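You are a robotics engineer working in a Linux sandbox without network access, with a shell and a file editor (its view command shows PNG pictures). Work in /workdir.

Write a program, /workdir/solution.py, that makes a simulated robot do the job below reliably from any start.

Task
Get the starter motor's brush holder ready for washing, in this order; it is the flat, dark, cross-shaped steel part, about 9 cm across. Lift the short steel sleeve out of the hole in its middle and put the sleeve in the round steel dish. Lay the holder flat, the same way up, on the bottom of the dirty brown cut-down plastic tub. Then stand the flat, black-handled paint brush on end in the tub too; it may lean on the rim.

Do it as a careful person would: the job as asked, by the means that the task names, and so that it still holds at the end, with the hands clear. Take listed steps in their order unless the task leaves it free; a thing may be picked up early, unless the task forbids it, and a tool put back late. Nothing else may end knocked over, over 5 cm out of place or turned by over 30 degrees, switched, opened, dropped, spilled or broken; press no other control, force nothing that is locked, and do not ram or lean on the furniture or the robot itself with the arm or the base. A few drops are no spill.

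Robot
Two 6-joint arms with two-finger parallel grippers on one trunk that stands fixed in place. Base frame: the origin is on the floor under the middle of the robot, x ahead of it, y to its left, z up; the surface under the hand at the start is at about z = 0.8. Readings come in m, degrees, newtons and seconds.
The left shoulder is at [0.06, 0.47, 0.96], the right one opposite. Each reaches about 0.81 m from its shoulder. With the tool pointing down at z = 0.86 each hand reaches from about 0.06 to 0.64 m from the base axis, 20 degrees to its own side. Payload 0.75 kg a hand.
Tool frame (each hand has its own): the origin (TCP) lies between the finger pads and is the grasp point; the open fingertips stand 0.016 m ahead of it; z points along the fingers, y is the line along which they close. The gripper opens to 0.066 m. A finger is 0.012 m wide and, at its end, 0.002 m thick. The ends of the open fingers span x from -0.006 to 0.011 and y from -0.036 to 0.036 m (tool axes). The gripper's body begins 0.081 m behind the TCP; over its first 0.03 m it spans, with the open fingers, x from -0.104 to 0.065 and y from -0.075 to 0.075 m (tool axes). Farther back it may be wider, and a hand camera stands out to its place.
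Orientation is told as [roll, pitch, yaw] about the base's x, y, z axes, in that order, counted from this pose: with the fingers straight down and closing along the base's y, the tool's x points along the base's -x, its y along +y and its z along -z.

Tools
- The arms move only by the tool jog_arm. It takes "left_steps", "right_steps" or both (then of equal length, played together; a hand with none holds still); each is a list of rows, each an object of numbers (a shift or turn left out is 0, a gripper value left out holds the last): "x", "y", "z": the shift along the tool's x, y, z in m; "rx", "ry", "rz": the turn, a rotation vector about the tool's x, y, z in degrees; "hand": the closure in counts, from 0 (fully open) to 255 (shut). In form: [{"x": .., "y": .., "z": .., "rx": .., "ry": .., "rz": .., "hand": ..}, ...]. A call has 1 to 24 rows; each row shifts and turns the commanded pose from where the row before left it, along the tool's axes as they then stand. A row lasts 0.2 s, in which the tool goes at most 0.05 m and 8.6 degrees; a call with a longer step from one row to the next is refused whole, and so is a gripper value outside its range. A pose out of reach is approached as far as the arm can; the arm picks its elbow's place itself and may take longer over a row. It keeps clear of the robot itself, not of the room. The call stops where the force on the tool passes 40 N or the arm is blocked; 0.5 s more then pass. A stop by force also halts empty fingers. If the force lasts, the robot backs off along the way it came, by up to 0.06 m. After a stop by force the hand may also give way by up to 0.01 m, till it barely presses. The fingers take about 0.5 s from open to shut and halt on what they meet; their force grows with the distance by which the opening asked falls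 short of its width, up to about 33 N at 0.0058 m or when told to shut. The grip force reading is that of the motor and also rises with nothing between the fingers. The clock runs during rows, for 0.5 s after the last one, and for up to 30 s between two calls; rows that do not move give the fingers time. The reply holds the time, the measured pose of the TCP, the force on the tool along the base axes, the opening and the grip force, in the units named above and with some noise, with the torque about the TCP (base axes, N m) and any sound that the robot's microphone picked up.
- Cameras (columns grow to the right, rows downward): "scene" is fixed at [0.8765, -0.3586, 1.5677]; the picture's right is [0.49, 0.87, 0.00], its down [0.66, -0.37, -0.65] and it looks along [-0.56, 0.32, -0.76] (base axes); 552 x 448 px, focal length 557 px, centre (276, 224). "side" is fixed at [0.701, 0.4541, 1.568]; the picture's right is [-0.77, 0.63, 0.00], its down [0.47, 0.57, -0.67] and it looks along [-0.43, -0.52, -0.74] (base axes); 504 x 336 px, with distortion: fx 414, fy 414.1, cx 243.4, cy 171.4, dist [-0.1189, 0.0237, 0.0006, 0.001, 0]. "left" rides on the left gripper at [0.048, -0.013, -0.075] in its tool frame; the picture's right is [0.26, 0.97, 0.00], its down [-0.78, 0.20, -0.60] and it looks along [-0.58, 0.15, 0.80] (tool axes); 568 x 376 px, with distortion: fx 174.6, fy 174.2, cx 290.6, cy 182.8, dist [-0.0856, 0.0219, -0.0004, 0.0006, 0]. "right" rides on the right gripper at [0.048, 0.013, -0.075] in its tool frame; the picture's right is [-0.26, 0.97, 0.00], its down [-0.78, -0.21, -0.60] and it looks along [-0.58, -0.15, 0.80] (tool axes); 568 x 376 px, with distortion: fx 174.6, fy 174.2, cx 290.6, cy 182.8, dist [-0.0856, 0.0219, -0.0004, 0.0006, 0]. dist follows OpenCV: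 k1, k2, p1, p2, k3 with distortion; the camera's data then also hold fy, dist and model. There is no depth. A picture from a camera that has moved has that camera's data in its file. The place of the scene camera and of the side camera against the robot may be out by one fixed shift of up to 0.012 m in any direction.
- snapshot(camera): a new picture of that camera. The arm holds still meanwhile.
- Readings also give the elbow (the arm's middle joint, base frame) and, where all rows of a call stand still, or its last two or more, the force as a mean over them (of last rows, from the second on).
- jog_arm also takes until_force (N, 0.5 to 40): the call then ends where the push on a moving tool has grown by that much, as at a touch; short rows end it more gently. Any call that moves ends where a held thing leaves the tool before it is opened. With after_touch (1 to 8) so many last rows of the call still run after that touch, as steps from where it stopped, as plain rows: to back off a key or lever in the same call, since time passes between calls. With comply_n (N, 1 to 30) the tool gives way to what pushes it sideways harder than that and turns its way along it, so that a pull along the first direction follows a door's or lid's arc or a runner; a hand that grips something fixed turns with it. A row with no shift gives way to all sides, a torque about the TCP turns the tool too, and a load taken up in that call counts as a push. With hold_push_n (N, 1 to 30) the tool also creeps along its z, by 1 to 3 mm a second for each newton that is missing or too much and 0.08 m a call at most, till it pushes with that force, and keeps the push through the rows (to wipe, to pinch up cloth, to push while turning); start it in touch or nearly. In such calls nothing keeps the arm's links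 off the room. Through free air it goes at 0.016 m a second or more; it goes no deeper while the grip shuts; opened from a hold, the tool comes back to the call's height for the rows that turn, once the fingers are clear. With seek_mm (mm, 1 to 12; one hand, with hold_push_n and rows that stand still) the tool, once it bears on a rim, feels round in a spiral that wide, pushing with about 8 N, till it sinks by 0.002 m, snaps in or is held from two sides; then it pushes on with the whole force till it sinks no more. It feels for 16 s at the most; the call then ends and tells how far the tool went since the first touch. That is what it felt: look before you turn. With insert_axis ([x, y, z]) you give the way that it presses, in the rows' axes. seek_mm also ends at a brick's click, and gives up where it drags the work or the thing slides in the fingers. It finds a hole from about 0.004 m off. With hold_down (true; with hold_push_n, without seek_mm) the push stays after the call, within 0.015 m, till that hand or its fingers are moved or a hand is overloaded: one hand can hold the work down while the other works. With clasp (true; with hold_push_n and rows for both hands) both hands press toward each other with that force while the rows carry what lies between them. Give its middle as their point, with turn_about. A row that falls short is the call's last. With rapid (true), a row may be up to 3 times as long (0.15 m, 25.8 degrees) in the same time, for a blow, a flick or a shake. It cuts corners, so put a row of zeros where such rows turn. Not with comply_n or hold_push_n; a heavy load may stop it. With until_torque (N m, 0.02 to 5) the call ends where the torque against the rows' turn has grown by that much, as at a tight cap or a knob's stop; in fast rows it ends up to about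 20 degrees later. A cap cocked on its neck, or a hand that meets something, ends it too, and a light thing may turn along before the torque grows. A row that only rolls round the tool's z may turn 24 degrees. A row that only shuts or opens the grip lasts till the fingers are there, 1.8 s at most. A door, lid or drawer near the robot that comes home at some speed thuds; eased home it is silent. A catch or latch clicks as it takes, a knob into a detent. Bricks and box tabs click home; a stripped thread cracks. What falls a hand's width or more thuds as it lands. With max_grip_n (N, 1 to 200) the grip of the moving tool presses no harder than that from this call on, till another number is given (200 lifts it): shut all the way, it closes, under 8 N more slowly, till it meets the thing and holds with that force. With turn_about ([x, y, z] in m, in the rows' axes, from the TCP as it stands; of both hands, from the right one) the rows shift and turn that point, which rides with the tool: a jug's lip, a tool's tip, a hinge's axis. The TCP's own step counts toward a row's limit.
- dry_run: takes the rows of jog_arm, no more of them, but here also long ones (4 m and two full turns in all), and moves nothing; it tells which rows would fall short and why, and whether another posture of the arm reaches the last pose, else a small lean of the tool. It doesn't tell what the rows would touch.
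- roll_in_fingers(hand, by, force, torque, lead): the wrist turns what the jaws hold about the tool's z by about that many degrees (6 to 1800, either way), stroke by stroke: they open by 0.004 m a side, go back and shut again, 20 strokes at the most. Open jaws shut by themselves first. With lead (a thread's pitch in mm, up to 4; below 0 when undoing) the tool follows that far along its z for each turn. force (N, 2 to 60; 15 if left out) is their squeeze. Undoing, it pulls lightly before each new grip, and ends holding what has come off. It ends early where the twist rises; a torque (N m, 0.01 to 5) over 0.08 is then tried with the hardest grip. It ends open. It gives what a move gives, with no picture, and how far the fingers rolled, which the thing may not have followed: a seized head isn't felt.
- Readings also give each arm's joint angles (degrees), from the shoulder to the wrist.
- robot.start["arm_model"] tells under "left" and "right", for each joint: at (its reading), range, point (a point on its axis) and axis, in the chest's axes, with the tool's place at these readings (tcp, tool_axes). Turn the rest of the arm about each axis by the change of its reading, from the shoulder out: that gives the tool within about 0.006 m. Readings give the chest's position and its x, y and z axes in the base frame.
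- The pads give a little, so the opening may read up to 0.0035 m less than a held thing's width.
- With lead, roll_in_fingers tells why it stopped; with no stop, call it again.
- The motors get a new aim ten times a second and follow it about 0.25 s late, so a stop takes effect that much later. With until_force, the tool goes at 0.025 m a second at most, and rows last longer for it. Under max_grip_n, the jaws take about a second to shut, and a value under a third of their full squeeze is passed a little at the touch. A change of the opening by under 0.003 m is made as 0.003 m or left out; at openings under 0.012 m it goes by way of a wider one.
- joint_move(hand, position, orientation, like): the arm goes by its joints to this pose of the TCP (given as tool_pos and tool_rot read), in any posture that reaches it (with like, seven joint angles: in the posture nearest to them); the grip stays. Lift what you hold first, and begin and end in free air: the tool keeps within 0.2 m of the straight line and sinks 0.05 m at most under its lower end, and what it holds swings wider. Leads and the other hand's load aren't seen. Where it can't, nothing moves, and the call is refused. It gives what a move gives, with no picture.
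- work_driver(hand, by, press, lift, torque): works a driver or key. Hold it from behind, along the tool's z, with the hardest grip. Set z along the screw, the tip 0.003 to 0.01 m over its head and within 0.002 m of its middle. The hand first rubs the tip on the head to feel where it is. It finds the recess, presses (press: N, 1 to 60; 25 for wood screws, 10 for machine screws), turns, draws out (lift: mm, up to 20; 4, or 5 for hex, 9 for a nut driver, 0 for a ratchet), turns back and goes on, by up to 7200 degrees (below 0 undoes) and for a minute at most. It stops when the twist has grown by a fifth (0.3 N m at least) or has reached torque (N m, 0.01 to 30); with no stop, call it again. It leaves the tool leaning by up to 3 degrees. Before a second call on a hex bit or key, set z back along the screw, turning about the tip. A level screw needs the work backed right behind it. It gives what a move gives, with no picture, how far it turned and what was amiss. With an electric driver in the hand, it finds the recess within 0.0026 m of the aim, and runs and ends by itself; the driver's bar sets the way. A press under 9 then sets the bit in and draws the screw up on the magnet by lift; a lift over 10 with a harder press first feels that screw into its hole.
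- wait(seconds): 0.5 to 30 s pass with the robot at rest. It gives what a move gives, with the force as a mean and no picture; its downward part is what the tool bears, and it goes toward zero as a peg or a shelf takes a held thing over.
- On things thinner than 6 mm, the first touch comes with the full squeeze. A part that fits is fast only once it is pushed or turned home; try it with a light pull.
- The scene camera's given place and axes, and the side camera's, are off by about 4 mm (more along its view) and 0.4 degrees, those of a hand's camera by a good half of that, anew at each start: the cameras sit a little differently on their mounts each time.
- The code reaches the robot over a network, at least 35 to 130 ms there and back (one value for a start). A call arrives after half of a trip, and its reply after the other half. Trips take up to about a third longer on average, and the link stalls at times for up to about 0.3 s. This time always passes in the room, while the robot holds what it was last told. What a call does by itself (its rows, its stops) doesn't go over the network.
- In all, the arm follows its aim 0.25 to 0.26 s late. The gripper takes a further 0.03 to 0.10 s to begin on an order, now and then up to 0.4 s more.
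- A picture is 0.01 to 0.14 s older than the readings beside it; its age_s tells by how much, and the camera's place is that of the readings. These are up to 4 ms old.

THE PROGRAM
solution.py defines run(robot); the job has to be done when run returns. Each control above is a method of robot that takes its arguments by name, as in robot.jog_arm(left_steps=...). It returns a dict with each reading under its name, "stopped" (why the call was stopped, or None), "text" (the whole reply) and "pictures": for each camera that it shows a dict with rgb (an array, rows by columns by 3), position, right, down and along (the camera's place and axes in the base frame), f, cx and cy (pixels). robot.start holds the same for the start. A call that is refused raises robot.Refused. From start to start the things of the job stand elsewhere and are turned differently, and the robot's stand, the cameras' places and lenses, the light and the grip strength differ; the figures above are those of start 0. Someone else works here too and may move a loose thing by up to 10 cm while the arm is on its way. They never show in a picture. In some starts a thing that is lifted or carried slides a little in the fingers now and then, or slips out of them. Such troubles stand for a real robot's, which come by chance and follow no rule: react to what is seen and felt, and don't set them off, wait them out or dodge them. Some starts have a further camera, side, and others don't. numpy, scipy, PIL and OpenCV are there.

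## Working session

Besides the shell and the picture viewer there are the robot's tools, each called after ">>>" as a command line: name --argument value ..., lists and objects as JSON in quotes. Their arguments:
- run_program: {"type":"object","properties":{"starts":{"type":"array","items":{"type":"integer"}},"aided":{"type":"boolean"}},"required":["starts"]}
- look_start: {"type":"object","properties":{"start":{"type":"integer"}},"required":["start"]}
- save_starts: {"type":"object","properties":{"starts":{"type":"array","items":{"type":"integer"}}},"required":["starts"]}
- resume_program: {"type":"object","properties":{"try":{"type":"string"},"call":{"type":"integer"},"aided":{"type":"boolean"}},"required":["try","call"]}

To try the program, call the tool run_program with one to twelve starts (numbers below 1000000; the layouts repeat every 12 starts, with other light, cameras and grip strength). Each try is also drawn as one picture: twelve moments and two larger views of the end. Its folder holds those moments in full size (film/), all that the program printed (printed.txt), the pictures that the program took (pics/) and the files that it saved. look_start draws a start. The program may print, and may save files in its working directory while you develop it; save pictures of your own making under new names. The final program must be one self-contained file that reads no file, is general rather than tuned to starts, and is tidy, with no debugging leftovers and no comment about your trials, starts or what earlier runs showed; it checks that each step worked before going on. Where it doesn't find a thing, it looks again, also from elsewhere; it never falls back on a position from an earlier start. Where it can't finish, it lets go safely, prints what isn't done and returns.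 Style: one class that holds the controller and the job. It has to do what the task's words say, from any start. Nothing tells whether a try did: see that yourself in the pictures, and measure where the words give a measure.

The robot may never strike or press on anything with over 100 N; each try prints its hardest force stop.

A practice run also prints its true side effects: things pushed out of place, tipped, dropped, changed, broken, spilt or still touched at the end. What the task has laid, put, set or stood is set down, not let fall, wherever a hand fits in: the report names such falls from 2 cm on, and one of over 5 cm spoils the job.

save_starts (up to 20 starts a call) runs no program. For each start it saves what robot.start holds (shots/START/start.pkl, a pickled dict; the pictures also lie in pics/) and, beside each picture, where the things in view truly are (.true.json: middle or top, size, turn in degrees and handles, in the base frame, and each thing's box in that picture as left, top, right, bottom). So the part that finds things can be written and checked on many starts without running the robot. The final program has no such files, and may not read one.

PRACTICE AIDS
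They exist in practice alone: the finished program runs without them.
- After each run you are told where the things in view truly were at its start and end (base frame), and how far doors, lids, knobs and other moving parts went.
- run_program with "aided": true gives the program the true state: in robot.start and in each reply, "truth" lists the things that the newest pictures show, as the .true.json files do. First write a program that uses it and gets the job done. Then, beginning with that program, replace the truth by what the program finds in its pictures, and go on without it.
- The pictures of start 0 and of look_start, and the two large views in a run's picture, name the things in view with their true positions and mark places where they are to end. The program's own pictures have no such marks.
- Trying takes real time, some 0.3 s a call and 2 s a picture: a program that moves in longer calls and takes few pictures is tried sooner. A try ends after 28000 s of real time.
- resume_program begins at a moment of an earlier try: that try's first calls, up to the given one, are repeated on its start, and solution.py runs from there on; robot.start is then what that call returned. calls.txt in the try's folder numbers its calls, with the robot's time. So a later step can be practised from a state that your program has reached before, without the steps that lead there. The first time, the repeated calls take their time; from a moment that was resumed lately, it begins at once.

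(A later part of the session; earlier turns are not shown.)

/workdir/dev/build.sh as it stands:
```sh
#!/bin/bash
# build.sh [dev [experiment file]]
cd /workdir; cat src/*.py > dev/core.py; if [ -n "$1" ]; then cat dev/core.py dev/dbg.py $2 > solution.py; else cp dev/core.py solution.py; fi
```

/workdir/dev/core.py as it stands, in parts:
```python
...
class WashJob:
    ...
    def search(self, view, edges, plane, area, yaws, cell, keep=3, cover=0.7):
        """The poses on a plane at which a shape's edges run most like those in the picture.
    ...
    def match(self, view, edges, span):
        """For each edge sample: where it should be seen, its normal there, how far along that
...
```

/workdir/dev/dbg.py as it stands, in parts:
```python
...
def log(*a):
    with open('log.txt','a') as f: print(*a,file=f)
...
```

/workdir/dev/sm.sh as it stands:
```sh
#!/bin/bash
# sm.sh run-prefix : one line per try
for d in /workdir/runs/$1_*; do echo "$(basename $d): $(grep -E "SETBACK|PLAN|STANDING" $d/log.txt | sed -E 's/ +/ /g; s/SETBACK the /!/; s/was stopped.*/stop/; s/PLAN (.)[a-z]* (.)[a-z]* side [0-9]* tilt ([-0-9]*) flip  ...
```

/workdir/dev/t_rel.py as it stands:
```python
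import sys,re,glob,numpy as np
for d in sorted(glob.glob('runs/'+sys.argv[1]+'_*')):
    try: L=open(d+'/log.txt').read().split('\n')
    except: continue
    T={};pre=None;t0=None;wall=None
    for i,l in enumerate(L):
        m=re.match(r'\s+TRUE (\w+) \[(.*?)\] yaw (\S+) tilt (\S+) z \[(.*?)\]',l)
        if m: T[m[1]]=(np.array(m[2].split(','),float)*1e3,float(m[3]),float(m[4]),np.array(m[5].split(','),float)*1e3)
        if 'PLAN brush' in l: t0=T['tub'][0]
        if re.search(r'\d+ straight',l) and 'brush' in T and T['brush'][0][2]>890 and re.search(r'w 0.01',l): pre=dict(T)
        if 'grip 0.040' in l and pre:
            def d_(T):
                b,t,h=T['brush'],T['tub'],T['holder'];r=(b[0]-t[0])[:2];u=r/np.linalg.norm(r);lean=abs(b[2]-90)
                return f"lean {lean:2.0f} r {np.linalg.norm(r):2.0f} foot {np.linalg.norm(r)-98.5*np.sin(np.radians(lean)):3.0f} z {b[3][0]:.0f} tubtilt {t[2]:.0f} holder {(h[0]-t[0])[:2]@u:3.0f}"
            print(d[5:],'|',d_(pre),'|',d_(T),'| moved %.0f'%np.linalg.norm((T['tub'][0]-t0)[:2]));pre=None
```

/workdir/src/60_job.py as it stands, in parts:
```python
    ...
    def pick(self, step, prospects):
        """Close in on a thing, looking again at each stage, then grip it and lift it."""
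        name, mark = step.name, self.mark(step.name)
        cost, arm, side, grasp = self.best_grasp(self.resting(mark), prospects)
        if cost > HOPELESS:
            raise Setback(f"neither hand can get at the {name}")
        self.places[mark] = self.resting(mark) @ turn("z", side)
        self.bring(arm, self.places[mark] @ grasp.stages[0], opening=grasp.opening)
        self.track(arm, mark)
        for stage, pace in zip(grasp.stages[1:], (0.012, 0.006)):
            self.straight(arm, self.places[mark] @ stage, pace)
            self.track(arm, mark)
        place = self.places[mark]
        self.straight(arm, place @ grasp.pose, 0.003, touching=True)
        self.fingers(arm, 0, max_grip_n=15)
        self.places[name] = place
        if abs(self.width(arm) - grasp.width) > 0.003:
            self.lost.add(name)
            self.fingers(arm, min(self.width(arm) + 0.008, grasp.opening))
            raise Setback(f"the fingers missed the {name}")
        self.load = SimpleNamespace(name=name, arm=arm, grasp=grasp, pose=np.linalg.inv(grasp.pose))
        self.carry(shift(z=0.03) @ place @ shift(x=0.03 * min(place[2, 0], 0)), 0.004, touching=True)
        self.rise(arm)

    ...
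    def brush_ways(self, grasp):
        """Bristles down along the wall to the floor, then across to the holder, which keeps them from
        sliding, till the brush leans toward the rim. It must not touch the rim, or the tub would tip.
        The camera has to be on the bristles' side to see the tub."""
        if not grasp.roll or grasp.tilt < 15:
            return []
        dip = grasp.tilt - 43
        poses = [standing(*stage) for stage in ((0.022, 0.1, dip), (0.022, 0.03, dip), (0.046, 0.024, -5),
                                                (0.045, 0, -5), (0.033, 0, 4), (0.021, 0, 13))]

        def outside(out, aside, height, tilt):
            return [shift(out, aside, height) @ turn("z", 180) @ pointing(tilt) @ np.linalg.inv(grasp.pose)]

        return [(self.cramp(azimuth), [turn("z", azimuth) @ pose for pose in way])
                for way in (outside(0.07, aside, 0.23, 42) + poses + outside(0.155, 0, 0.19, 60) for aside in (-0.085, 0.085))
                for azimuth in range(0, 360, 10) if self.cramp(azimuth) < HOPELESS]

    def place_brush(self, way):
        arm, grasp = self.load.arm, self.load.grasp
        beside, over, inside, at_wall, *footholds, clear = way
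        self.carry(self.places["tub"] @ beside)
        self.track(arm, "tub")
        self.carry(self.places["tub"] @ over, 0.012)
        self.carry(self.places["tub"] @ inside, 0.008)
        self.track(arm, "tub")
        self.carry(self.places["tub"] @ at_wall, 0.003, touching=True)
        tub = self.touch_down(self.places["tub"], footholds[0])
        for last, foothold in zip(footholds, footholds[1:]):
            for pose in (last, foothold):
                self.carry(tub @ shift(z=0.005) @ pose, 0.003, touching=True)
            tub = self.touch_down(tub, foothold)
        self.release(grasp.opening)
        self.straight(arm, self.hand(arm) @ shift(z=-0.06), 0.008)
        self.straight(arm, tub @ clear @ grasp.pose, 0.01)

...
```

```bash
cd /workdir && cat > dev/t_steps.py <<'E'
import sys,re,glob,numpy as np
for d in sorted(glob.glob('runs/'+sys.argv[1]+'_*')):
    L=open(d+'/log.txt').read().split('\n');out=[];ez=0;T={}
    for l in L:
        m=re.match(r'\s+TRUE (\w+) \[(.*?)\] yaw (\S+) tilt (\S+) z \[(.*?)\]',l)
        if m: T[m[1]]=(np.array(m[2].split(','),float)*1e3,float(m[4]),float(m[5].split(',')[0])*1e3)
        if 'PLAN brush' in l: out=[]
        m=re.search(r'straight.*err \[(.*?)\]',l)
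        if m: ez=float(m[1].split()[2])
        m=re.search(r'NOTE foot r (\S+) z (\S+) az (\S+) lean (\S+) \| centre err \[(.*?)\] lean err (\S+)',l)
        if m:
            a=np.radians(float(m[3]));u=np.array([np.cos(a),np.sin(a)]);lean=T['brush'][1]-90
            foot=(T['brush'][0]-T['tub'][0])[:2]@u-98.5*np.sin(np.radians(lean))
            out.append(f"{float(m[6]):.0f}/{foot:.0f}/{T['brush'][2]-804:.0f}"+('*' if ez>3 else ''))
    print(d[-2:],' '.join(out[2:]))
E
python dev/t_steps.py 019
```

```text
78 -1/42/24 0/42/0* -0/41/3 1/33/2 1/33/0* 0/35/3 5/31/0 6/30/0*
79 -2/39/26 -3/35/0 -2/35/0* -2/39/3 -2/26/5 -1/26/0* -1/28/3 -1/13/6 -1/13/3*
80 1/42/20 2/40/-1* 2/40/4 2/29/2 3/28/-1* 4/33/2 3/25/0 4/25/-1*
81 -2/40/25 -3/36/0 -2/35/0* -2/39/1 -2/26/2 -1/24/0* -2/28/2 -0/22/1 0/21/1*
82 4/42/31 5/42/4 4/40/-1 4/40/-1* 5/43/5 5/33/4 5/34/0* 5/33/1 6/27/1 6/29/-1*
83 2/43/20 2/41/0* 2/43/0 3/30/0 4/30/0* 4/33/0 9/33/0 9/30/0*
84 -6/36/14 -5/33/0* -6/38/0 -3/29/0 -3/29/0* -4/29/0 -3/18/2 -4/17/0*
85 2/43/20 2/40/-1* 2/42/-1 3/27/2 4/26/-1* 3/31/0 4/22/0 5/21/0*
86 1/43/28 1/43/0 2/43/0* 1/43/1 2/31/3 3/31/0* 3/34/2 3/27/2 4/26/-1*
87 2/43/24 2/43/-1 3/43/-1* 3/43/5 4/35/0 5/34/0* 5/36/4 6/27/0 7/25/0*
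88 1/43/21 1/42/0 2/42/0* 3/43/1 2/31/0 4/30/0* 4/33/0 7/28/0 8/27/-1*
89 -1/42/28 -1/41/1 -1/40/-1* -1/41/5 -2/29/4 -0/30/-1 0/30/-1* 0/31/4 -0/27/3 1/27/-1*
```

```bash
cd /workdir && sed -i 's/self.carry(tub @ shift(z=0.005) @ pose/self.carry(tub @ shift(z=0.008) @ pose/; s/(0.033, 0, 4), (0.021, 0, 13))\]/(0.033, 0, 5), (0.022, 0, 14.5))]/; s/max_grip_n=15/max_grip_n=25/' src/60_job.py && dev/build.sh dev
```

```text
(no output)
```

>>> run_program --starts '[78,82,83,84,87,88,79]' --aided true

```text
start 78: the program ran to its end; ended at 195 s after 97 calls; force stops 0; side effects: none; picture: runs/020_start78/film.png
truly, at the start (base frame, m): keeper sleeve middle [0.36, -0.05, 0.809], turned -90.0 degrees; dish top [0.34, 0.155, 0.814], turned 54.0 degrees; brush holder middle [0.36, -0.05, 0.806], turned -90.0 degrees; wash tub top [0.5, -0.03, 0.804], turned -90.0 degrees; paint brush middle [0.361, -0.272, 0.806], turned 32.0 degrees; cut-down tub middle [0.5, -0.03, 0.837], turned -90.0 degrees; steel parts dish middle [0.34, 0.155, 0.821], turned 54.0 degrees; scrap of emery cloth middle [0.612, -0.215, 0.806], its own corners [[0.596, -0.172, 0.805], [0.592, -0.257, 0.807], [0.629, -0.258, 0.806], [0.632, -0.174, 0.807]], 94% lying open; carbon brush middle [0.64, -0.272, 0.811], turned 10.0 degrees; starter armature middle [0.691, -0.11, 0.834], turned -131.0 degrees; carbon brush middle [0.628, -0.308, 0.811], turned -80.0 degrees; solenoid plunger middle [0.672, -0.205, 0.813], turned -80.0 degrees; taped carton middle [0.655, 0.013, 0.818], turned -89.0 degrees
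truly, at the end (base frame, m): keeper sleeve middle [0.34, 0.154, 0.823], turned -81.0 degrees; dish top [0.34, 0.155, 0.814], turned 54.0 degrees; brush holder middle [0.508, -0.018, 0.81], turned -58.0 degrees; wash tub top [0.501, -0.029, 0.804], turned -90.0 degrees; paint brush middle [0.498, -0.08, 0.9], turned 93.0 degrees; cut-down tub middle [0.501, -0.029, 0.837], turned -90.0 degrees; steel parts dish middle [0.34, 0.155, 0.821], turned 54.0 degrees; tester switch middle [0.618, 0.482, 0.824], turned to -17.9 degrees (shut -18.0, open 18.0); carbon brush middle [0.628, -0.308, 0.811], turned -80.0 degrees; scrap of emery cloth middle [0.612, -0.215, 0.806], its own corners [[0.596, -0.172, 0.805], [0.592, -0.257, 0.807], [0.629, -0.258, 0.806], [0.632, -0.174, 0.807]], 94% lying open; carbon brush middle [0.64, -0.272, 0.811], turned 10.0 degrees
truly, parts that move: centre plate turns from 0 (shut) to 360 (open) degrees: 0 at the start, 0 to 0 on the way, 0 at the end; shift fork turns from 0 (shut) to 22 (open) degrees: -0 at the start, -0 to -0 on the way, -0 at the end; drive pinion slides from 0 (shut) to 15 (open) mm: -0 at the start, -0 to -0 on the way, -0 at the end; spring coil slides from 0 (shut) to 5 (open) mm: 0 at the start, 0 to 0 on the way, 0 at the end; spray trigger turns from 0 (shut) to 16 (open) degrees: -0 at the start, -0 to -0 on the way, -0 at the end; tester switch turns from -18 (shut) to 18 (open) degrees: -17.9 at the start, -17.9 to -17.9 on the way, -17.9 at the end
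Setback: the brush has to be taken in another grasp.

start 82: the program ran to its end; ended at 186 s after 87 calls; force stops 0; side effects: none; picture: runs/020_start82/film.png
truly, at the start (base frame, m): keeper sleeve middle [0.41, -0.05, 0.809], turned -90.0 degrees; dish top [0.448, 0.187, 0.814], turned 129.0 degrees; brush holder middle [0.41, -0.05, 0.806], turned -90.0 degrees; wash tub top [0.518, -0.106, 0.804], turned 1.0 degrees; paint brush middle [0.419, -0.274, 0.806], turned 32.0 degrees; cut-down tub middle [0.518, -0.106, 0.837], turned 1.0 degrees; steel parts dish middle [0.448, 0.187, 0.821], turned 129.0 degrees
truly, at the end (base frame, m): keeper sleeve middle [0.448, 0.185, 0.823], turned -60.0 degrees; dish top [0.448, 0.187, 0.814], turned 129.0 degrees; brush holder middle [0.558, -0.113, 0.81], turned 5.0 degrees; wash tub top [0.556, -0.127, 0.804], turned 4.0 degrees; paint brush middle [0.53, -0.165, 0.902], turned 70.0 degrees; cut-down tub middle [0.556, -0.127, 0.837], turned 4.0 degrees; steel parts dish middle [0.448, 0.187, 0.821], turned 129.0 degrees
truly, parts that move: centre plate turns from 0 (shut) to 360 (open) degrees: 0 at the start, 0 to 0 on the way, 0 at the end; shift fork turns from 0 (shut) to 22 (open) degrees: -0 at the start, -0 to -0 on the way, -0 at the end; drive pinion slides from 0 (shut) to 15 (open) mm: -0 at the start, -0 to -0 on the way, -0 at the end; tester switch turns from -18 (shut) to 18 (open) degrees: -17.9 at the start, -17.9 to -17.9 on the way, -17.9 at the end; spring coil slides from 0 (shut) to 5 (open) mm: 0 at the start, 0 to 0 on the way, 0 at the end
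Setback: the tub is not where it was.

start 83: the program ran to its end; ended at 169 s after 85 calls; force stops 0; side effects: none; picture: runs/020_start83/film.png
truly, at the start (base frame, m): keeper sleeve middle [0.41, 0.0, 0.809], turned -90.0 degrees; dish top [0.345, 0.269, 0.814], turned 178.0 degrees; brush holder middle [0.41, 0.0, 0.806], turned -90.0 degrees; wash tub top [0.55, 0.02, 0.804], turned -90.0 degrees; paint brush middle [0.386, -0.168, 0.806], turned -56.0 degrees; cut-down tub middle [0.55, 0.02, 0.837], turned -90.0 degrees; steel parts dish middle [0.345, 0.269, 0.821], turned 178.0 degrees
truly, at the end (base frame, m): keeper sleeve middle [0.344, 0.267, 0.823], turned -82.0 degrees; dish top [0.345, 0.269, 0.814], turned 178.0 degrees; brush holder middle [0.557, 0.022, 0.81], turned -49.0 degrees; wash tub top [0.549, 0.013, 0.804], turned -93.0 degrees; paint brush middle [0.542, -0.029, 0.902], turned 68.0 degrees; cut-down tub middle [0.549, 0.013, 0.837], turned -93.0 degrees; steel parts dish middle [0.345, 0.269, 0.821], turned 178.0 degrees
truly, parts that move: centre plate turns from 0 (shut) to 360 (open) degrees: 0 at the start, 0 to 0 on the way, 0 at the end; shift fork turns from 0 (shut) to 22 (open) degrees: -0 at the start, -0 to -0 on the way, -0 at the end; drive pinion slides from 0 (shut) to 15 (open) mm: -0 at the start, -0 to -0 on the way, -0 at the end; tester switch turns from -18 (shut) to 18 (open) degrees: -17.9 at the start, -17.9 to -17.9 on the way, -17.9 at the end; spring coil slides from 0 (shut) to 5 (open) mm: 0 at the start, 0 to 0 on the way, 0 at the end; spray trigger turns from 0 (shut) to 16 (open) degrees: -0 at the start, -0 to -0 on the way, -0 at the end
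Setback: the holder has been moved.

start 84: the program ran to its end; ended at 157 s after 78 calls; force stops 0; side effects: none; picture: runs/020_start84/film.png
truly, at the start (base frame, m): keeper sleeve middle [0.41, -0.05, 0.809], turned -90.0 degrees; dish top [0.421, 0.183, 0.814], turned -64.0 degrees; brush holder middle [0.41, -0.05, 0.806], turned -90.0 degrees; wash tub top [0.55, -0.03, 0.804], turned -90.0 degrees; paint brush middle [0.438, -0.294, 0.806], turned -6.0 degrees; cut-down tub middle [0.55, -0.03, 0.837], turned -90.0 degrees; steel parts dish middle [0.421, 0.183, 0.821], turned -64.0 degrees; scrap of emery cloth middle [0.662, -0.215, 0.806], its own corners [[0.646, -0.172, 0.805], [0.642, -0.257, 0.807], [0.679, -0.258, 0.806], [0.682, -0.174, 0.807]], 94% lying open
truly, at the end (base frame, m): keeper sleeve middle [0.422, 0.182, 0.823], turned -59.0 degrees; dish top [0.421, 0.183, 0.814], turned -64.0 degrees; brush holder middle [0.556, -0.021, 0.81], turned -67.0 degrees; wash tub top [0.548, -0.033, 0.804], turned -89.0 degrees; paint brush middle [0.529, -0.081, 0.9], turned 87.0 degrees; cut-down tub middle [0.548, -0.033, 0.837], turned -89.0 degrees; steel parts dish middle [0.421, 0.183, 0.821], turned -64.0 degrees
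truly, parts that move: centre plate turns from 0 (shut) to 360 (open) degrees: 0 at the start, 0 to 0 on the way, 0 at the end; shift fork turns from 0 (shut) to 22 (open) degrees: -0 at the start, -0 to -0 on the way, -0 at the end; drive pinion slides from 0 (shut) to 15 (open) mm: -0 at the start, -0 to -0 on the way, -0 at the end; spring coil slides from 0 (shut) to 5 (open) mm: 0 at the start, 0 to 0 on the way, 0 at the end

start 87: the program ran to its end; ended at 161 s after 80 calls; force stops 0; side effects: none; picture: runs/020_start87/film.png
truly, at the start (base frame, m): keeper sleeve middle [0.36, -0.05, 0.809], turned -90.0 degrees; dish top [0.436, 0.213, 0.814], turned 16.0 degrees; brush holder middle [0.36, -0.05, 0.806], turned -90.0 degrees; wash tub top [0.5, -0.03, 0.804], turned -90.0 degrees; paint brush middle [0.313, -0.278, 0.806], turned -156.0 degrees; cut-down tub middle [0.5, -0.03, 0.837], turned -90.0 degrees; steel parts dish middle [0.436, 0.213, 0.821], turned 16.0 degrees; scrap of emery cloth middle [0.612, -0.215, 0.806], its own corners [[0.596, -0.172, 0.805], [0.592, -0.257, 0.807], [0.629, -0.258, 0.806], [0.632, -0.174, 0.807]], 94% lying open; starter armature middle [0.691, -0.11, 0.834], turned -131.0 degrees; carbon brush middle [0.64, -0.272, 0.811], turned 10.0 degrees; carbon brush middle [0.628, -0.308, 0.811], turned -80.0 degrees; solenoid plunger middle [0.672, -0.205, 0.813], turned -80.0 degrees; taped carton middle [0.655, 0.013, 0.818], turned -89.0 degrees; shift fork middle [0.717, -0.088, 0.868], turned to -0.0 degrees (shut 0.0, open 22.0); centre plate middle [0.707, -0.091, 0.839], turned to 0.0 degrees (shut 0.0, open 360.0)
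truly, at the end (base frame, m): keeper sleeve middle [0.435, 0.209, 0.823], turned -58.0 degrees; dish top [0.436, 0.213, 0.814], turned 16.0 degrees; brush holder middle [0.506, -0.027, 0.81], turned -56.0 degrees; wash tub top [0.494, -0.031, 0.804], turned -91.0 degrees; paint brush middle [0.445, -0.034, 0.901], turned 3.0 degrees; cut-down tub middle [0.494, -0.031, 0.837], turned -91.0 degrees; steel parts dish middle [0.436, 0.213, 0.821], turned 16.0 degrees; tester switch middle [0.618, 0.482, 0.824], turned to -17.9 degrees (shut -18.0, open 18.0); carbon brush middle [0.628, -0.308, 0.811], turned -80.0 degrees; scrap of emery cloth middle [0.612, -0.215, 0.806], its own corners [[0.596, -0.172, 0.805], [0.592, -0.257, 0.807], [0.629, -0.258, 0.806], [0.632, -0.174, 0.807]], 94% lying open; carbon brush middle [0.64, -0.272, 0.811], turned 10.0 degrees
truly, parts that move: shift fork turns from 0 (shut) to 22 (open) degrees: -0 at the start, -0 to -0 on the way, -0 at the end; centre plate turns from 0 (shut) to 360 (open) degrees: 0 at the start, 0 to 0 on the way, 0 at the end; drive pinion slides from 0 (shut) to 15 (open) mm: -0 at the start, -0 to -0 on the way, -0 at the end; tester switch turns from -18 (shut) to 18 (open) degrees: -17.9 at the start, -17.9 to -17.9 on the way, -17.9 at the end; spring coil slides from 0 (shut) to 5 (open) mm: 0 at the start, 0 to 0 on the way, 0 at the end; spray trigger turns from 0 (shut) to 16 (open) degrees: -0 at the start, -0 to -0 on the way, -0 at the end

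start 88: the program ran to its end; ended at 167 s after 84 calls; force stops 0; side effects: none; picture: runs/020_start88/film.png
truly, at the start (base frame, m): keeper sleeve middle [0.41, 0.0, 0.809], turned -90.0 degrees; dish top [0.383, 0.245, 0.814], turned 50.0 degrees; brush holder middle [0.41, 0.0, 0.806], turned -90.0 degrees; wash tub top [0.55, 0.02, 0.804], turned -90.0 degrees; paint brush middle [0.496, -0.145, 0.806], turned -24.0 degrees; cut-down tub middle [0.55, 0.02, 0.837], turned -90.0 degrees; steel parts dish middle [0.383, 0.245, 0.821], turned 50.0 degrees
truly, at the end (base frame, m): keeper sleeve middle [0.383, 0.244, 0.823], turned -57.0 degrees; dish top [0.383, 0.245, 0.814], turned 50.0 degrees; brush holder middle [0.558, 0.019, 0.81], turned -115.0 degrees; wash tub top [0.544, 0.017, 0.804], turned -87.0 degrees; paint brush middle [0.496, -0.001, 0.9], turned 14.0 degrees; cut-down tub middle [0.544, 0.017, 0.837], turned -87.0 degrees; steel parts dish middle [0.383, 0.245, 0.821], turned 50.0 degrees
truly, parts that move: centre plate turns from 0 (shut) to 360 (open) degrees: 0 at the start, 0 to 0 on the way, 0 at the end; shift fork turns from 0 (shut) to 22 (open) degrees: -0 at the start, -0 to -0 on the way, -0 at the end; drive pinion slides from 0 (shut) to 15 (open) mm: -0 at the start, -0 to -0 on the way, -0 at the end; spring coil slides from 0 (shut) to 5 (open) mm: 0 at the start, 0 to 0 on the way, 0 at the end
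Setback: the holder has been moved.

start 79: the program ran to its end; ended at 155 s after 76 calls; force stops 0; side effects: none; picture: runs/020_start79/film.png
truly, at the start (base frame, m): keeper sleeve middle [0.36, -0.1, 0.809], turned -90.0 degrees; dish top [0.393, 0.114, 0.814], turned 24.0 degrees; brush holder middle [0.36, -0.1, 0.806], turned -90.0 degrees; wash tub top [0.5, -0.08, 0.804], turned -90.0 degrees; paint brush middle [0.372, -0.276, 0.806], turned -81.0 degrees; cut-down tub middle [0.5, -0.08, 0.837], turned -90.0 degrees; steel parts dish middle [0.393, 0.114, 0.821], turned 24.0 degrees; scrap of emery cloth middle [0.612, -0.265, 0.806], its own corners [[0.596, -0.222, 0.805], [0.592, -0.307, 0.807], [0.629, -0.308, 0.806], [0.632, -0.224, 0.807]], 94% lying open; carbon brush middle [0.628, -0.358, 0.811], turned -80.0 degrees; carbon brush middle [0.64, -0.322, 0.811], turned 10.0 degrees; starter armature middle [0.691, -0.16, 0.834], turned -131.0 degrees; solenoid plunger middle [0.672, -0.255, 0.813], turned -80.0 degrees; shift fork middle [0.717, -0.138, 0.868], turned to -0.0 degrees (shut 0.0, open 22.0); centre plate middle [0.707, -0.141, 0.839], turned to 0.0 degrees (shut 0.0, open 360.0)
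truly, at the end (base frame, m): keeper sleeve middle [0.395, 0.115, 0.823], turned -29.0 degrees; dish top [0.393, 0.114, 0.814], turned 24.0 degrees; brush holder middle [0.509, -0.055, 0.81], turned -69.0 degrees; wash tub top [0.502, -0.068, 0.804], turned -85.0 degrees; paint brush middle [0.482, -0.116, 0.899], turned 75.0 degrees; cut-down tub middle [0.502, -0.068, 0.837], turned -85.0 degrees; steel parts dish middle [0.393, 0.114, 0.821], turned 24.0 degrees; carbon brush middle [0.628, -0.358, 0.811], turned -80.0 degrees; scrap of emery cloth middle [0.612, -0.265, 0.806], its own corners [[0.596, -0.222, 0.805], [0.592, -0.307, 0.807], [0.629, -0.308, 0.806], [0.632, -0.224, 0.807]], 94% lying open; carbon brush middle [0.64, -0.322, 0.811], turned 10.0 degrees
truly, parts that move: shift fork turns from 0 (shut) to 22 (open) degrees: -0 at the start, -0 to -0 on the way, -0 at the end; centre plate turns from 0 (shut) to 360 (open) degrees: 0 at the start, 0 to 0 on the way, 0 at the end; drive pinion slides from 0 (shut) to 15 (open) mm: -0 at the start, -0 to -0 on the way, -0 at the end; tester switch turns from -18 (shut) to 18 (open) degrees: -17.9 at the start, -17.9 to -17.9 on the way, -17.9 at the end; spring coil slides from 0 (shut) to 5 (open) mm: 0 at the start, 0 to 0 on the way, 0 at the end; spray trigger turns from 0 (shut) to 16 (open) degrees: -0 at the start, -0 to -0 on the way, -0 at the end
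```

```bash
cd /workdir && dev/sm.sh 020 260; python dev/t_rel.py 020; python dev/t_steps.py 020
```

```text
020_start78: sl20f0(0.02,0.00);hr30f1(0.01,0.13);br17f0(0.12,inf);!brush has to be taken in another grasp;br35f1(0.17,0.28);L18q1.42;
020_start79: sr28f0(0.01,0.44);hr26f1(0.01,0.03);br35f1(0.02,0.38);L24q1.45;
020_start82: sl28f0(0.05,0.01);hr26f1(0.01,0.04);!tub is not where it was;br17f1(1.56,1.09);L9q1.18;
020_start83: sl20f0(0.03,0.01);hl30f1(0.02,4.32);!holder has been moved;hr30f1(0.01,7.32);br35f1(0.01,4.13);L6q1.17;
020_start84: sl20f0(0.12,0.00);hr30f1(0.01,1.45);br35f1(0.18,0.50);L14q1.37;
020_start87: sl20f0(0.05,0.00);hr30f1(0.01,0.23);br35f1(0.03,0.39);L13q1.35;
020_start88: sl20f0(0.01,0.01);hl30f1(0.02,1.48);!holder has been moved;hl30f1(0.01,1.48);br35f1(0.02,1.74);L13q1.31;
020_start78 | lean 13 r 43 foot  21 z 804 tubtilt 0 holder -12 | lean 18 r 50 foot  20 z 804 tubtilt 0 holder -12 | moved 0
020_start79 | lean 15 r 46 foot  20 z 808 tubtilt 0 holder -14 | lean 19 r 53 foot  21 z 803 tubtilt 0 holder -14 | moved 7
020_start82 | lean 11 r 45 foot  26 z 803 tubtilt 0 holder -12 | lean 11 r 45 foot  26 z 803 tubtilt 0 holder -12 | moved 22
020_start83 | lean  6 r 41 foot  31 z 804 tubtilt 0 holder -12 | lean  7 r 42 foot  30 z 804 tubtilt 0 holder -11 | moved 15
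020_start84 | lean 13 r 45 foot  23 z 803 tubtilt 0 holder -14 | lean 18 r 52 foot  22 z 802 tubtilt 0 holder -13 | moved 4
020_start87 | lean  8 r 41 foot  27 z 803 tubtilt 0 holder -14 | lean 13 r 49 foot  27 z 804 tubtilt 0 holder -12 | moved 6
020_start88 | lean 12 r 43 foot  22 z 804 tubtilt 0 holder -14 | lean 18 r 51 foot  20 z 803 tubtilt 0 holder -14 | moved 7
78 0/40/30 0/40/2 1/39/-1* 1/39/8 2/34/8 2/30/-1* 2/33/7 3/23/4 3/21/0*
79 -1/41/23 -0/39/-1* -0/42/4 -1/26/6 -0/27/-1* -0/32/4 -0/20/6 1/18/4*
82 -1/38/8 2/36/-1* 2/38/3 2/32/3 4/30/0* 4/36/2 4/28/3 4/25/-1*
83 5/43/24 5/43/0 6/43/0* 5/41/3 6/33/0 7/33/0* 7/39/4 8/30/0 9/30/0*
84 -2/42/19 -0/40/-1* 0/43/8 0/33/5 0/32/-1* 0/31/10 1/23/3 2/23/-1*
87 3/43/23 3/43/-1 4/43/-1* 4/43/5 5/34/2 6/33/0* 6/36/5 6/27/2 7/27/-1*
88 1/43/25 1/43/0 2/43/0* 2/43/5 3/32/4 2/29/0* 3/33/4 2/20/2 3/21/0*
```

```bash
cd /workdir && ls src dev && cat src/00_head.py src/10_init.py src/20_arm.py
```

```text
dev:
an1.py
an2.py
base.py
build.sh
clear.py
clear2.py
core.py
crop.py
dbg.py
e1.py
e2.py
e3.py
e4.py
e5.py
e6.py
e7.py
e8.py
e9.py
fb.sh
fing.py
fitb.py
fitb2.py
fitf.py
fith.py
kin.py
lg.sh
lst.py
mnt.py
mont.py
rv.py
scal.py
sm.sh
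t_acr.py
t_cal.py
t_drift.py
t_lag.py
t_lie.py
t_pitch.py
t_plan.py
t_rel.py
t_scene.py
t_stand.py
t_steps.py
t_survey.py
t_track.py
ts1.py
ts2.py
vis.py
zm.py

src:
00_head.py
10_init.py
20_arm.py
30_vision.py
40_plan.py
50_find.py
60_job.py
"""Get a starter motor's brush holder ready for washing.

The sleeve goes from the holder into the steel dish, the holder into the tub, and the paint
brush is stood in the tub after it. Things are found by matching their edges: roughly in the
fixed cameras, then exactly in the camera of the hand that is about to touch them, which
cancels the error of that arm's readings. Poses are 4 x 4 matrices in the base frame, lengths
are in metres and angles in degrees. A hand's pose is that of the point between its finger tips.
"""
from collections import namedtuple
from itertools import chain
from types import SimpleNamespace

import cv2
import numpy as np
from scipy import ndimage
from scipy.spatial import distance
from scipy.spatial.transform import Rotation

TABLE = 0.8
BENCH = (0.20, 0.72, -0.52, 0.46)       # x and y range in which things are looked for
SIDE = {"left": -1, "right": 1}
JOINTS = [0, 1, 3, 4, 5, 6]             # the readings that belong to real joints
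TIPS = np.array([0.0035, 0.0, 0.016])   # the finger tips in the tool frame
OPEN = 0.066
STRETCH = 0.599                         # the farthest that a wrist is taken from its shoulder
BEARABLE = 1.6                          # the most strain that a plan may have
DETOUR = 4.0                            # the strain that is worth setting a thing down to take it anew
HOPELESS = 14.0                         # the strain from which nothing is tried
SURE, LIKELY = 1.35, 1.1                # the quality of a fit that finds a thing, and that follows it
LEANING = 20                            # from this slope on, a thing does not lie flat
STEEPEST = 35                           # the most that the brush may lean
ATTEMPTS = 8
# How far friction and weight leave each joint from its aim, when its angle grows and when it shrinks,
# and how much that changes for each metre that the wrist is held out.
LAG = np.array([[-0.2, -1.15, -0.45, -0.1, -0.1, -0.3], [0.0, -0.4, 0.3, 0.3, 0.4, 0.1]])
SAG = np.array([[0, 1.45, 0, 0, 0, 0], [0, 4.6, 0, 0, 0, 0]])

SLEEVE = SimpleNamespace(radius=0.015, wall=0.0026, height=0.018)
HOLDER = SimpleNamespace(inner=0.0152, outer=0.0368, half=0.0086, wall=0.0016, height=0.0128)
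TUB = SimpleNamespace(radius=0.0555, height=0.074, floor=0.004, floor_radius=0.051)
DISH = SimpleNamespace(radius=0.0745, height=0.042, floor=0.0138, floor_radius=0.0626)
CUPS = {"tub": TUB, "dish": DISH}
BRUSH = SimpleNamespace(length=0.197, width=0.042, thickness=0.013, handle=0.014)
FOOT_LIMIT = np.sqrt(TUB.floor_radius ** 2 - BRUSH.width ** 2 / 4)    # how far out the brush fits on the tub's floor
RIM_LIMIT = 0.0495                      # and how far out at its rim
YAWS = {"sleeve": [0], "holder": range(-45, 45, 5), "tub": [0], "dish": [0], "brush": range(0, 360, 3)}


def shift(x=0.0, y=0.0, z=0.0):
    pose = np.eye(4)
    pose[:3, 3] = x, y, z
    return pose


def turn(axes, *angles):
    """Turns about the named axes, each about the axis as the turns before left it."""
    pose = np.eye(4)
    pose[:3, :3] = Rotation.from_euler(axes.upper(), np.squeeze(angles), degrees=True).as_matrix()
    return pose


def nudge(step):
    """The pose for a shift and a rotation vector."""
    pose = shift(*step[:3])
    pose[:3, :3] = Rotation.from_rotvec(step[3:], degrees=True).as_matrix()
    return pose


def between(first, second):
    """The shift and rotation vector from one pose to another, in the first one's axes."""
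    change = np.linalg.inv(first) @ second
    return np.r_[change[:3, 3], Rotation.from_matrix(change[:3, :3]).as_rotvec(degrees=True)]


def apply(pose, points):
    return np.asarray(points) @ pose[:3, :3].T + pose[:3, 3]


def bearing(vector):
    return np.degrees(np.arctan2(vector[1], vector[0]))


def wrap(angle):
    return (angle + 180) % 360 - 180


def slope(pose):
    """How far a pose's z axis is from upright."""
    return np.degrees(np.arccos(np.clip(pose[2, 2], -1, 1)))


def level(pose, height=0.0):
    """The pose made upright, at a height over the table."""
    return shift(*pose[:2, 3], TABLE + height) @ turn("z", bearing(pose[:2, 0]))


def apart(first, second):
    """The level distance between two poses."""
    return np.hypot(*(first[:2, 3] - second[:2, 3]))


def pointing(tilt, roll=0):
    """A hand that points down, with its fingers swung toward +x by tilt and rolled about themselves."""
    return turn("yz", 180 - tilt, roll)


def standing(out, height, lean, face=0):
    """The brush with its foot in the tub, so far out along x and up from the floor, leaning toward +x."""
    return shift(out, 0, TUB.floor + height) @ turn("yzy", lean, face, 90) @ shift(-BRUSH.length / 2, 0, -BRUSH.thickness / 2)


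def grid(xs, ys, zs):
    return np.stack(np.meshgrid(xs, ys, zs), -1).reshape(-1, 3)


def line(start, end, count, width=0.0):
    """Samples of an edge, as rows of point, direction and width (above 0 for a bright strip)."""
    start, end = np.array(start, float), np.array(end, float)
    along = (end - start) / np.linalg.norm(end - start)
    return np.array([np.r_[point, along, width] for point in np.linspace(start, end, count)])


def ring(radius, height, count, width=0.0):
    angles = np.linspace(0, 2 * np.pi, count, endpoint=False)
    return np.array([[radius * np.cos(a), radius * np.sin(a), height, -np.sin(a), np.cos(a), 0, width]
                     for a in angles])


def placed(pose, edges):
    return np.c_[apply(pose, edges[:, :3]), edges[:, 3:6] @ pose[:3, :3].T, edges[:, 6]]


# Points that enclose each thing.
OUTLINES = {
    "sleeve": grid((-0.015, 0.015), (-0.015, 0.015), (0, SLEEVE.height)),
    "holder": grid((-0.037, 0, 0.037), (-0.037, 0, 0.037), 0),
    "brush": grid(np.linspace(-0.0985, 0.0985, 12), (-0.021, 0.021), 0.0065),
    "tub": ring(TUB.radius, TUB.height, 16)[:, :3],
    "dish": ring(DISH.radius, DISH.height, 16)[:, :3],
}


# A step puts the thing name into the cup goal: by one of its grasps, along one of its ways, which place follows.
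# It is checked from an outlook (height of the point looked at, elevation, distance) by find and is_right.
Step = namedtuple("Step", "name goal grasps ways place outlook find is_right")


class Setback(Exception):
    """An attempt at a step went wrong, and another may be made."""


class WashJob:
    """Controls both arms and does the job."""


    def __init__(self, robot):
        self.robot = robot
        self.reading = robot.start
        self.shapes = self.make_shapes()
        self.arms = {name: self.make_arm(name) for name in SIDE}
        self.cameras = list(robot.start["pictures"])
        self.places = {}        # the pose in which each thing was last seen
        self.lost = {"dish", "tub", "holder", "brush"}      # the things that have to be looked for
        self.bench = []         # points at which things were seen to lie on the bench
        self.load = None        # what a hand holds, and how
        self.inside = {}        # the pose of each thing that was seen in a cup, seen from that cup

    # ---------------------------------------------------------------- arms

    def call(self, control, **arguments):
        try:
            return control(**arguments)
        except self.robot.Refused as refusal:
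            raise Setback(f"a call was refused: {refusal}") from refusal

    def make_arm(self, name):
        start = self.robot.start
        model = start["arm_model"][name]
        shoulder, elbow, wrist = (np.array(model["point"][i]) for i in (1, 3, 5))
        upper = np.linalg.norm(elbow - shoulder)
        arm = SimpleNamespace(
            name=name, side=SIDE[name], shoulder=shoulder + start["chest position"], upper=upper,
            crank=np.degrees(np.arccos((elbow - shoulder)[2] / upper)) - model["at"][1],
            fore=np.linalg.norm(wrist - elbow),
            to_tips=TIPS + [0, 0, np.linalg.norm(model["tcp"] - wrist)],
            limits=np.array(model["range"])[JOINTS], lag=LAG.copy(), way=np.zeros(6), parked=False)
        arm.aim = self.joints(arm)
        arm.given_mount = np.linalg.inv(self.hand(arm)) @ self.camera_pose(start["pictures"][name])
        arm.mount = arm.given_mount.copy()
        arm.points = self.hand_points(arm)
        return arm

    def hand(self, arm):
        """The hand's pose as it is read."""
        roll, pitch, yaw = self.reading[f"{arm.name}_tool_rot"]
        return shift(*self.reading[f"{arm.name}_tool_pos"]) @ turn("zyx", yaw, pitch, roll) \
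            @ turn("y", 180) @ shift(*TIPS)

    def joints(self, arm):
        return np.array(self.reading[f"{arm.name}_joint angles"], float)[JOINTS]

    def width(self, arm):
        return self.reading[f"{arm.name}_width"]

    @staticmethod
    def forward(arm, q):
        waist = shift(*arm.shoulder) @ turn("z", arm.side * q[0])
        elbow = waist @ turn("y", q[1] + arm.crank) @ shift(z=arm.upper) @ turn("y", q[2] - arm.crank)
        return elbow @ shift(z=arm.fore) @ turn("zyz", arm.side * q[3], q[4], arm.side * q[5]) \
            @ shift(*arm.to_tips)

    @staticmethod
    def inverse(arm, pose):
        """The joint angles for a hand pose, elbow up; beyond its reach the arm is stretched."""
        wrist = apply(pose, -arm.to_tips) - arm.shoulder
        cosine = (wrist @ wrist - arm.upper ** 2 - arm.fore ** 2) / (2 * arm.upper * arm.fore)
        bend = np.arccos(np.clip(cosine, -1, 1))
        upper = np.arctan2(np.hypot(*wrist[:2]), wrist[2]) \
            - np.arctan2(arm.fore * np.sin(bend), arm.upper + arm.fore * np.cos(bend))
        upper, bend = np.degrees([upper, bend])
        rest = turn("zy", bearing(wrist), upper + bend).T @ pose
        return np.array([arm.side * bearing(wrist), upper - arm.crank, bend + arm.crank,
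                         arm.side * bearing(rest[:2, 2]), slope(rest),
                         arm.side * bearing([-rest[2, 0], rest[2, 1]])])

    @staticmethod
    def stretch(arm, pose):
        return np.linalg.norm(apply(pose, -arm.to_tips) - arm.shoulder)

    def within_reach(self, arm, pose):
        """The pose, leaned about the finger tips as far as the arm needs to get there."""
        for _ in range(50):
            if self.stretch(arm, pose) <= STRETCH:
                break
            axis = np.cross(arm.to_tips, apply(np.linalg.inv(pose), arm.shoulder))
            pose = pose @ nudge(np.r_[0, 0, 0, -0.5 * axis / np.linalg.norm(axis)])
        return pose

    def drive(self, arm, path, opening=None, touching=False, **options):
        """Lead the joints along a path, each aimed ahead by what its friction holds it back."""
        before = self.joints(arm)
        path = np.unwrap(np.vstack([before, path]), period=360, axis=0)
        path = np.clip(path, arm.limits[:, 0] + 1, arm.limits[:, 1] - 1)
        way, aims = np.zeros(6), []
        for index in range(1, len(path)):
            ahead = path[min(index + 1, len(path) - 1)] - path[index - 1]
            way = np.where(np.abs(ahead) > 0.06, np.sign(ahead), way)
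            wrist = apply(self.forward(arm, path[index]), -arm.to_tips) - arm.shoulder
            lags = arm.lag + SAG * np.hypot(*wrist[:2])
            lag = lags.mean(0) + way * (lags[0] - lags[1]) / 2
            aims += [path[index] - lag] if aims else [before - lag, path[index] - lag]
        self.send(arm, aims + aims[-1:], opening, **options)
        if not touching:
            after = self.joints(arm)
            moved = ((after - before) * way > 0.15) & (np.abs(after - path[-1]) < 2)
            arm.lag += 0.5 * (after - arm.aim - lags) * (moved & (way == [[1], [-1]]))
            arm.lag = np.clip(arm.lag, LAG - 0.8, LAG + 0.8)

    def send(self, arm, aims, opening=None, **options):
        """Turn joint aims into rows of jog_arm and play them."""
        rows, last = [], self.forward(arm, arm.aim) @ shift(*-TIPS)
        for aim in aims:
            goal = self.forward(arm, aim) @ shift(*-TIPS)
            step = between(last, goal)
            count = int(max(np.linalg.norm(step[:3]) / 0.048, np.linalg.norm(step[3:]) / 8.4)) + 1
            for left in range(count, 0, -1):
                step = between(last, goal) / left
                rows.append(dict(zip(("x", "y", "z", "rx", "ry", "rz"), map(float, step))))
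                last = last @ nudge(step)
        if opening is not None:
            rows[0]["hand"] = float(np.clip(255 * (1 - opening / OPEN), 0, 255))
        arm.aim, arm.parked = np.array(aims[-1]), False
        for first in range(0, len(rows), 24):
            self.reading = self.call(self.robot.jog_arm, **{f"{arm.name}_steps": rows[first:first + 24]}, **options)
            if self.reading["stopped"]:
                arm.aim = self.joints(arm)
                raise Setback(f"the {arm.name} arm was stopped: {self.reading['stopped']}")

    def fingers(self, arm, opening, **options):
        """Stop pressing on whatever the hand touches, then move the fingers."""
        self.drive(arm, [self.joints(arm)], touching=True)
        self.send(arm, [arm.aim] * 7, opening, **options)

    def straight(self, arm, goal, pace=0.02, **options):
        """Move the hand along a straight line, by pace in each row."""
        start = self.forward(arm, self.joints(arm))
        step = between(start, self.within_reach(arm, goal))
        count = int(max(np.linalg.norm(step[:3]) / pace, np.linalg.norm(step[3:]) / 5)) + 1
        path = [self.inverse(arm, start @ nudge(step * k / count)) for k in range(1, count + 1)]
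        self.drive(arm, path, **options)

    def swing(self, arm, goal, pace=0.03, **options):
        """Move the hand with all joints turning evenly, raised wherever it would pass too low."""
        start, end = self.joints(arm), self.inverse(arm, self.within_reach(arm, goal))
        poses = [self.forward(arm, q) for q in np.linspace(start, end, 7)]
        steps = np.array([between(a, b) for a, b in zip(poses, poses[1:])])
        count = int(6 * max(np.linalg.norm(steps[:, :3], axis=1).max() / pace,
                            np.linalg.norm(steps[:, 3:], axis=1).max() / 7.5)) + 1
        path = np.linspace(start, end, count + 1)
        for q in path[:-1]:
            for _ in range(40):
                if self.headroom(arm, self.forward(arm, q)) >= 0:
                    break
                q[1] -= 0.4
        self.drive(arm, path, **options)

    def rise(self, arm):
        """Lift the hand straight up till it is free to swing."""
        for _ in range(3):
            hand = self.hand(arm)
            lack = -self.headroom(arm, hand)
            if lack > 0.003:
                self.straight(arm, shift(z=lack + 0.004) @ hand, pace=0.01, touching=True)

    def park(self, arm):
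        """Take a hand out of the way of the other one and of the fixed cameras."""
        if not arm.parked:
            self.swing(arm, shift(0.28, -0.40 * arm.side, 1.03) @ turn("z", 15 * arm.side) @ pointing(0), pace=0.04)
            arm.parked = True

    def bring(self, arm, goal, **options):
        """Swing one hand to a pose, with the other one out of its way."""
        for other in self.arms.values():
            if other is not arm:
                self.park(other)
        self.swing(arm, goal, **options)
```

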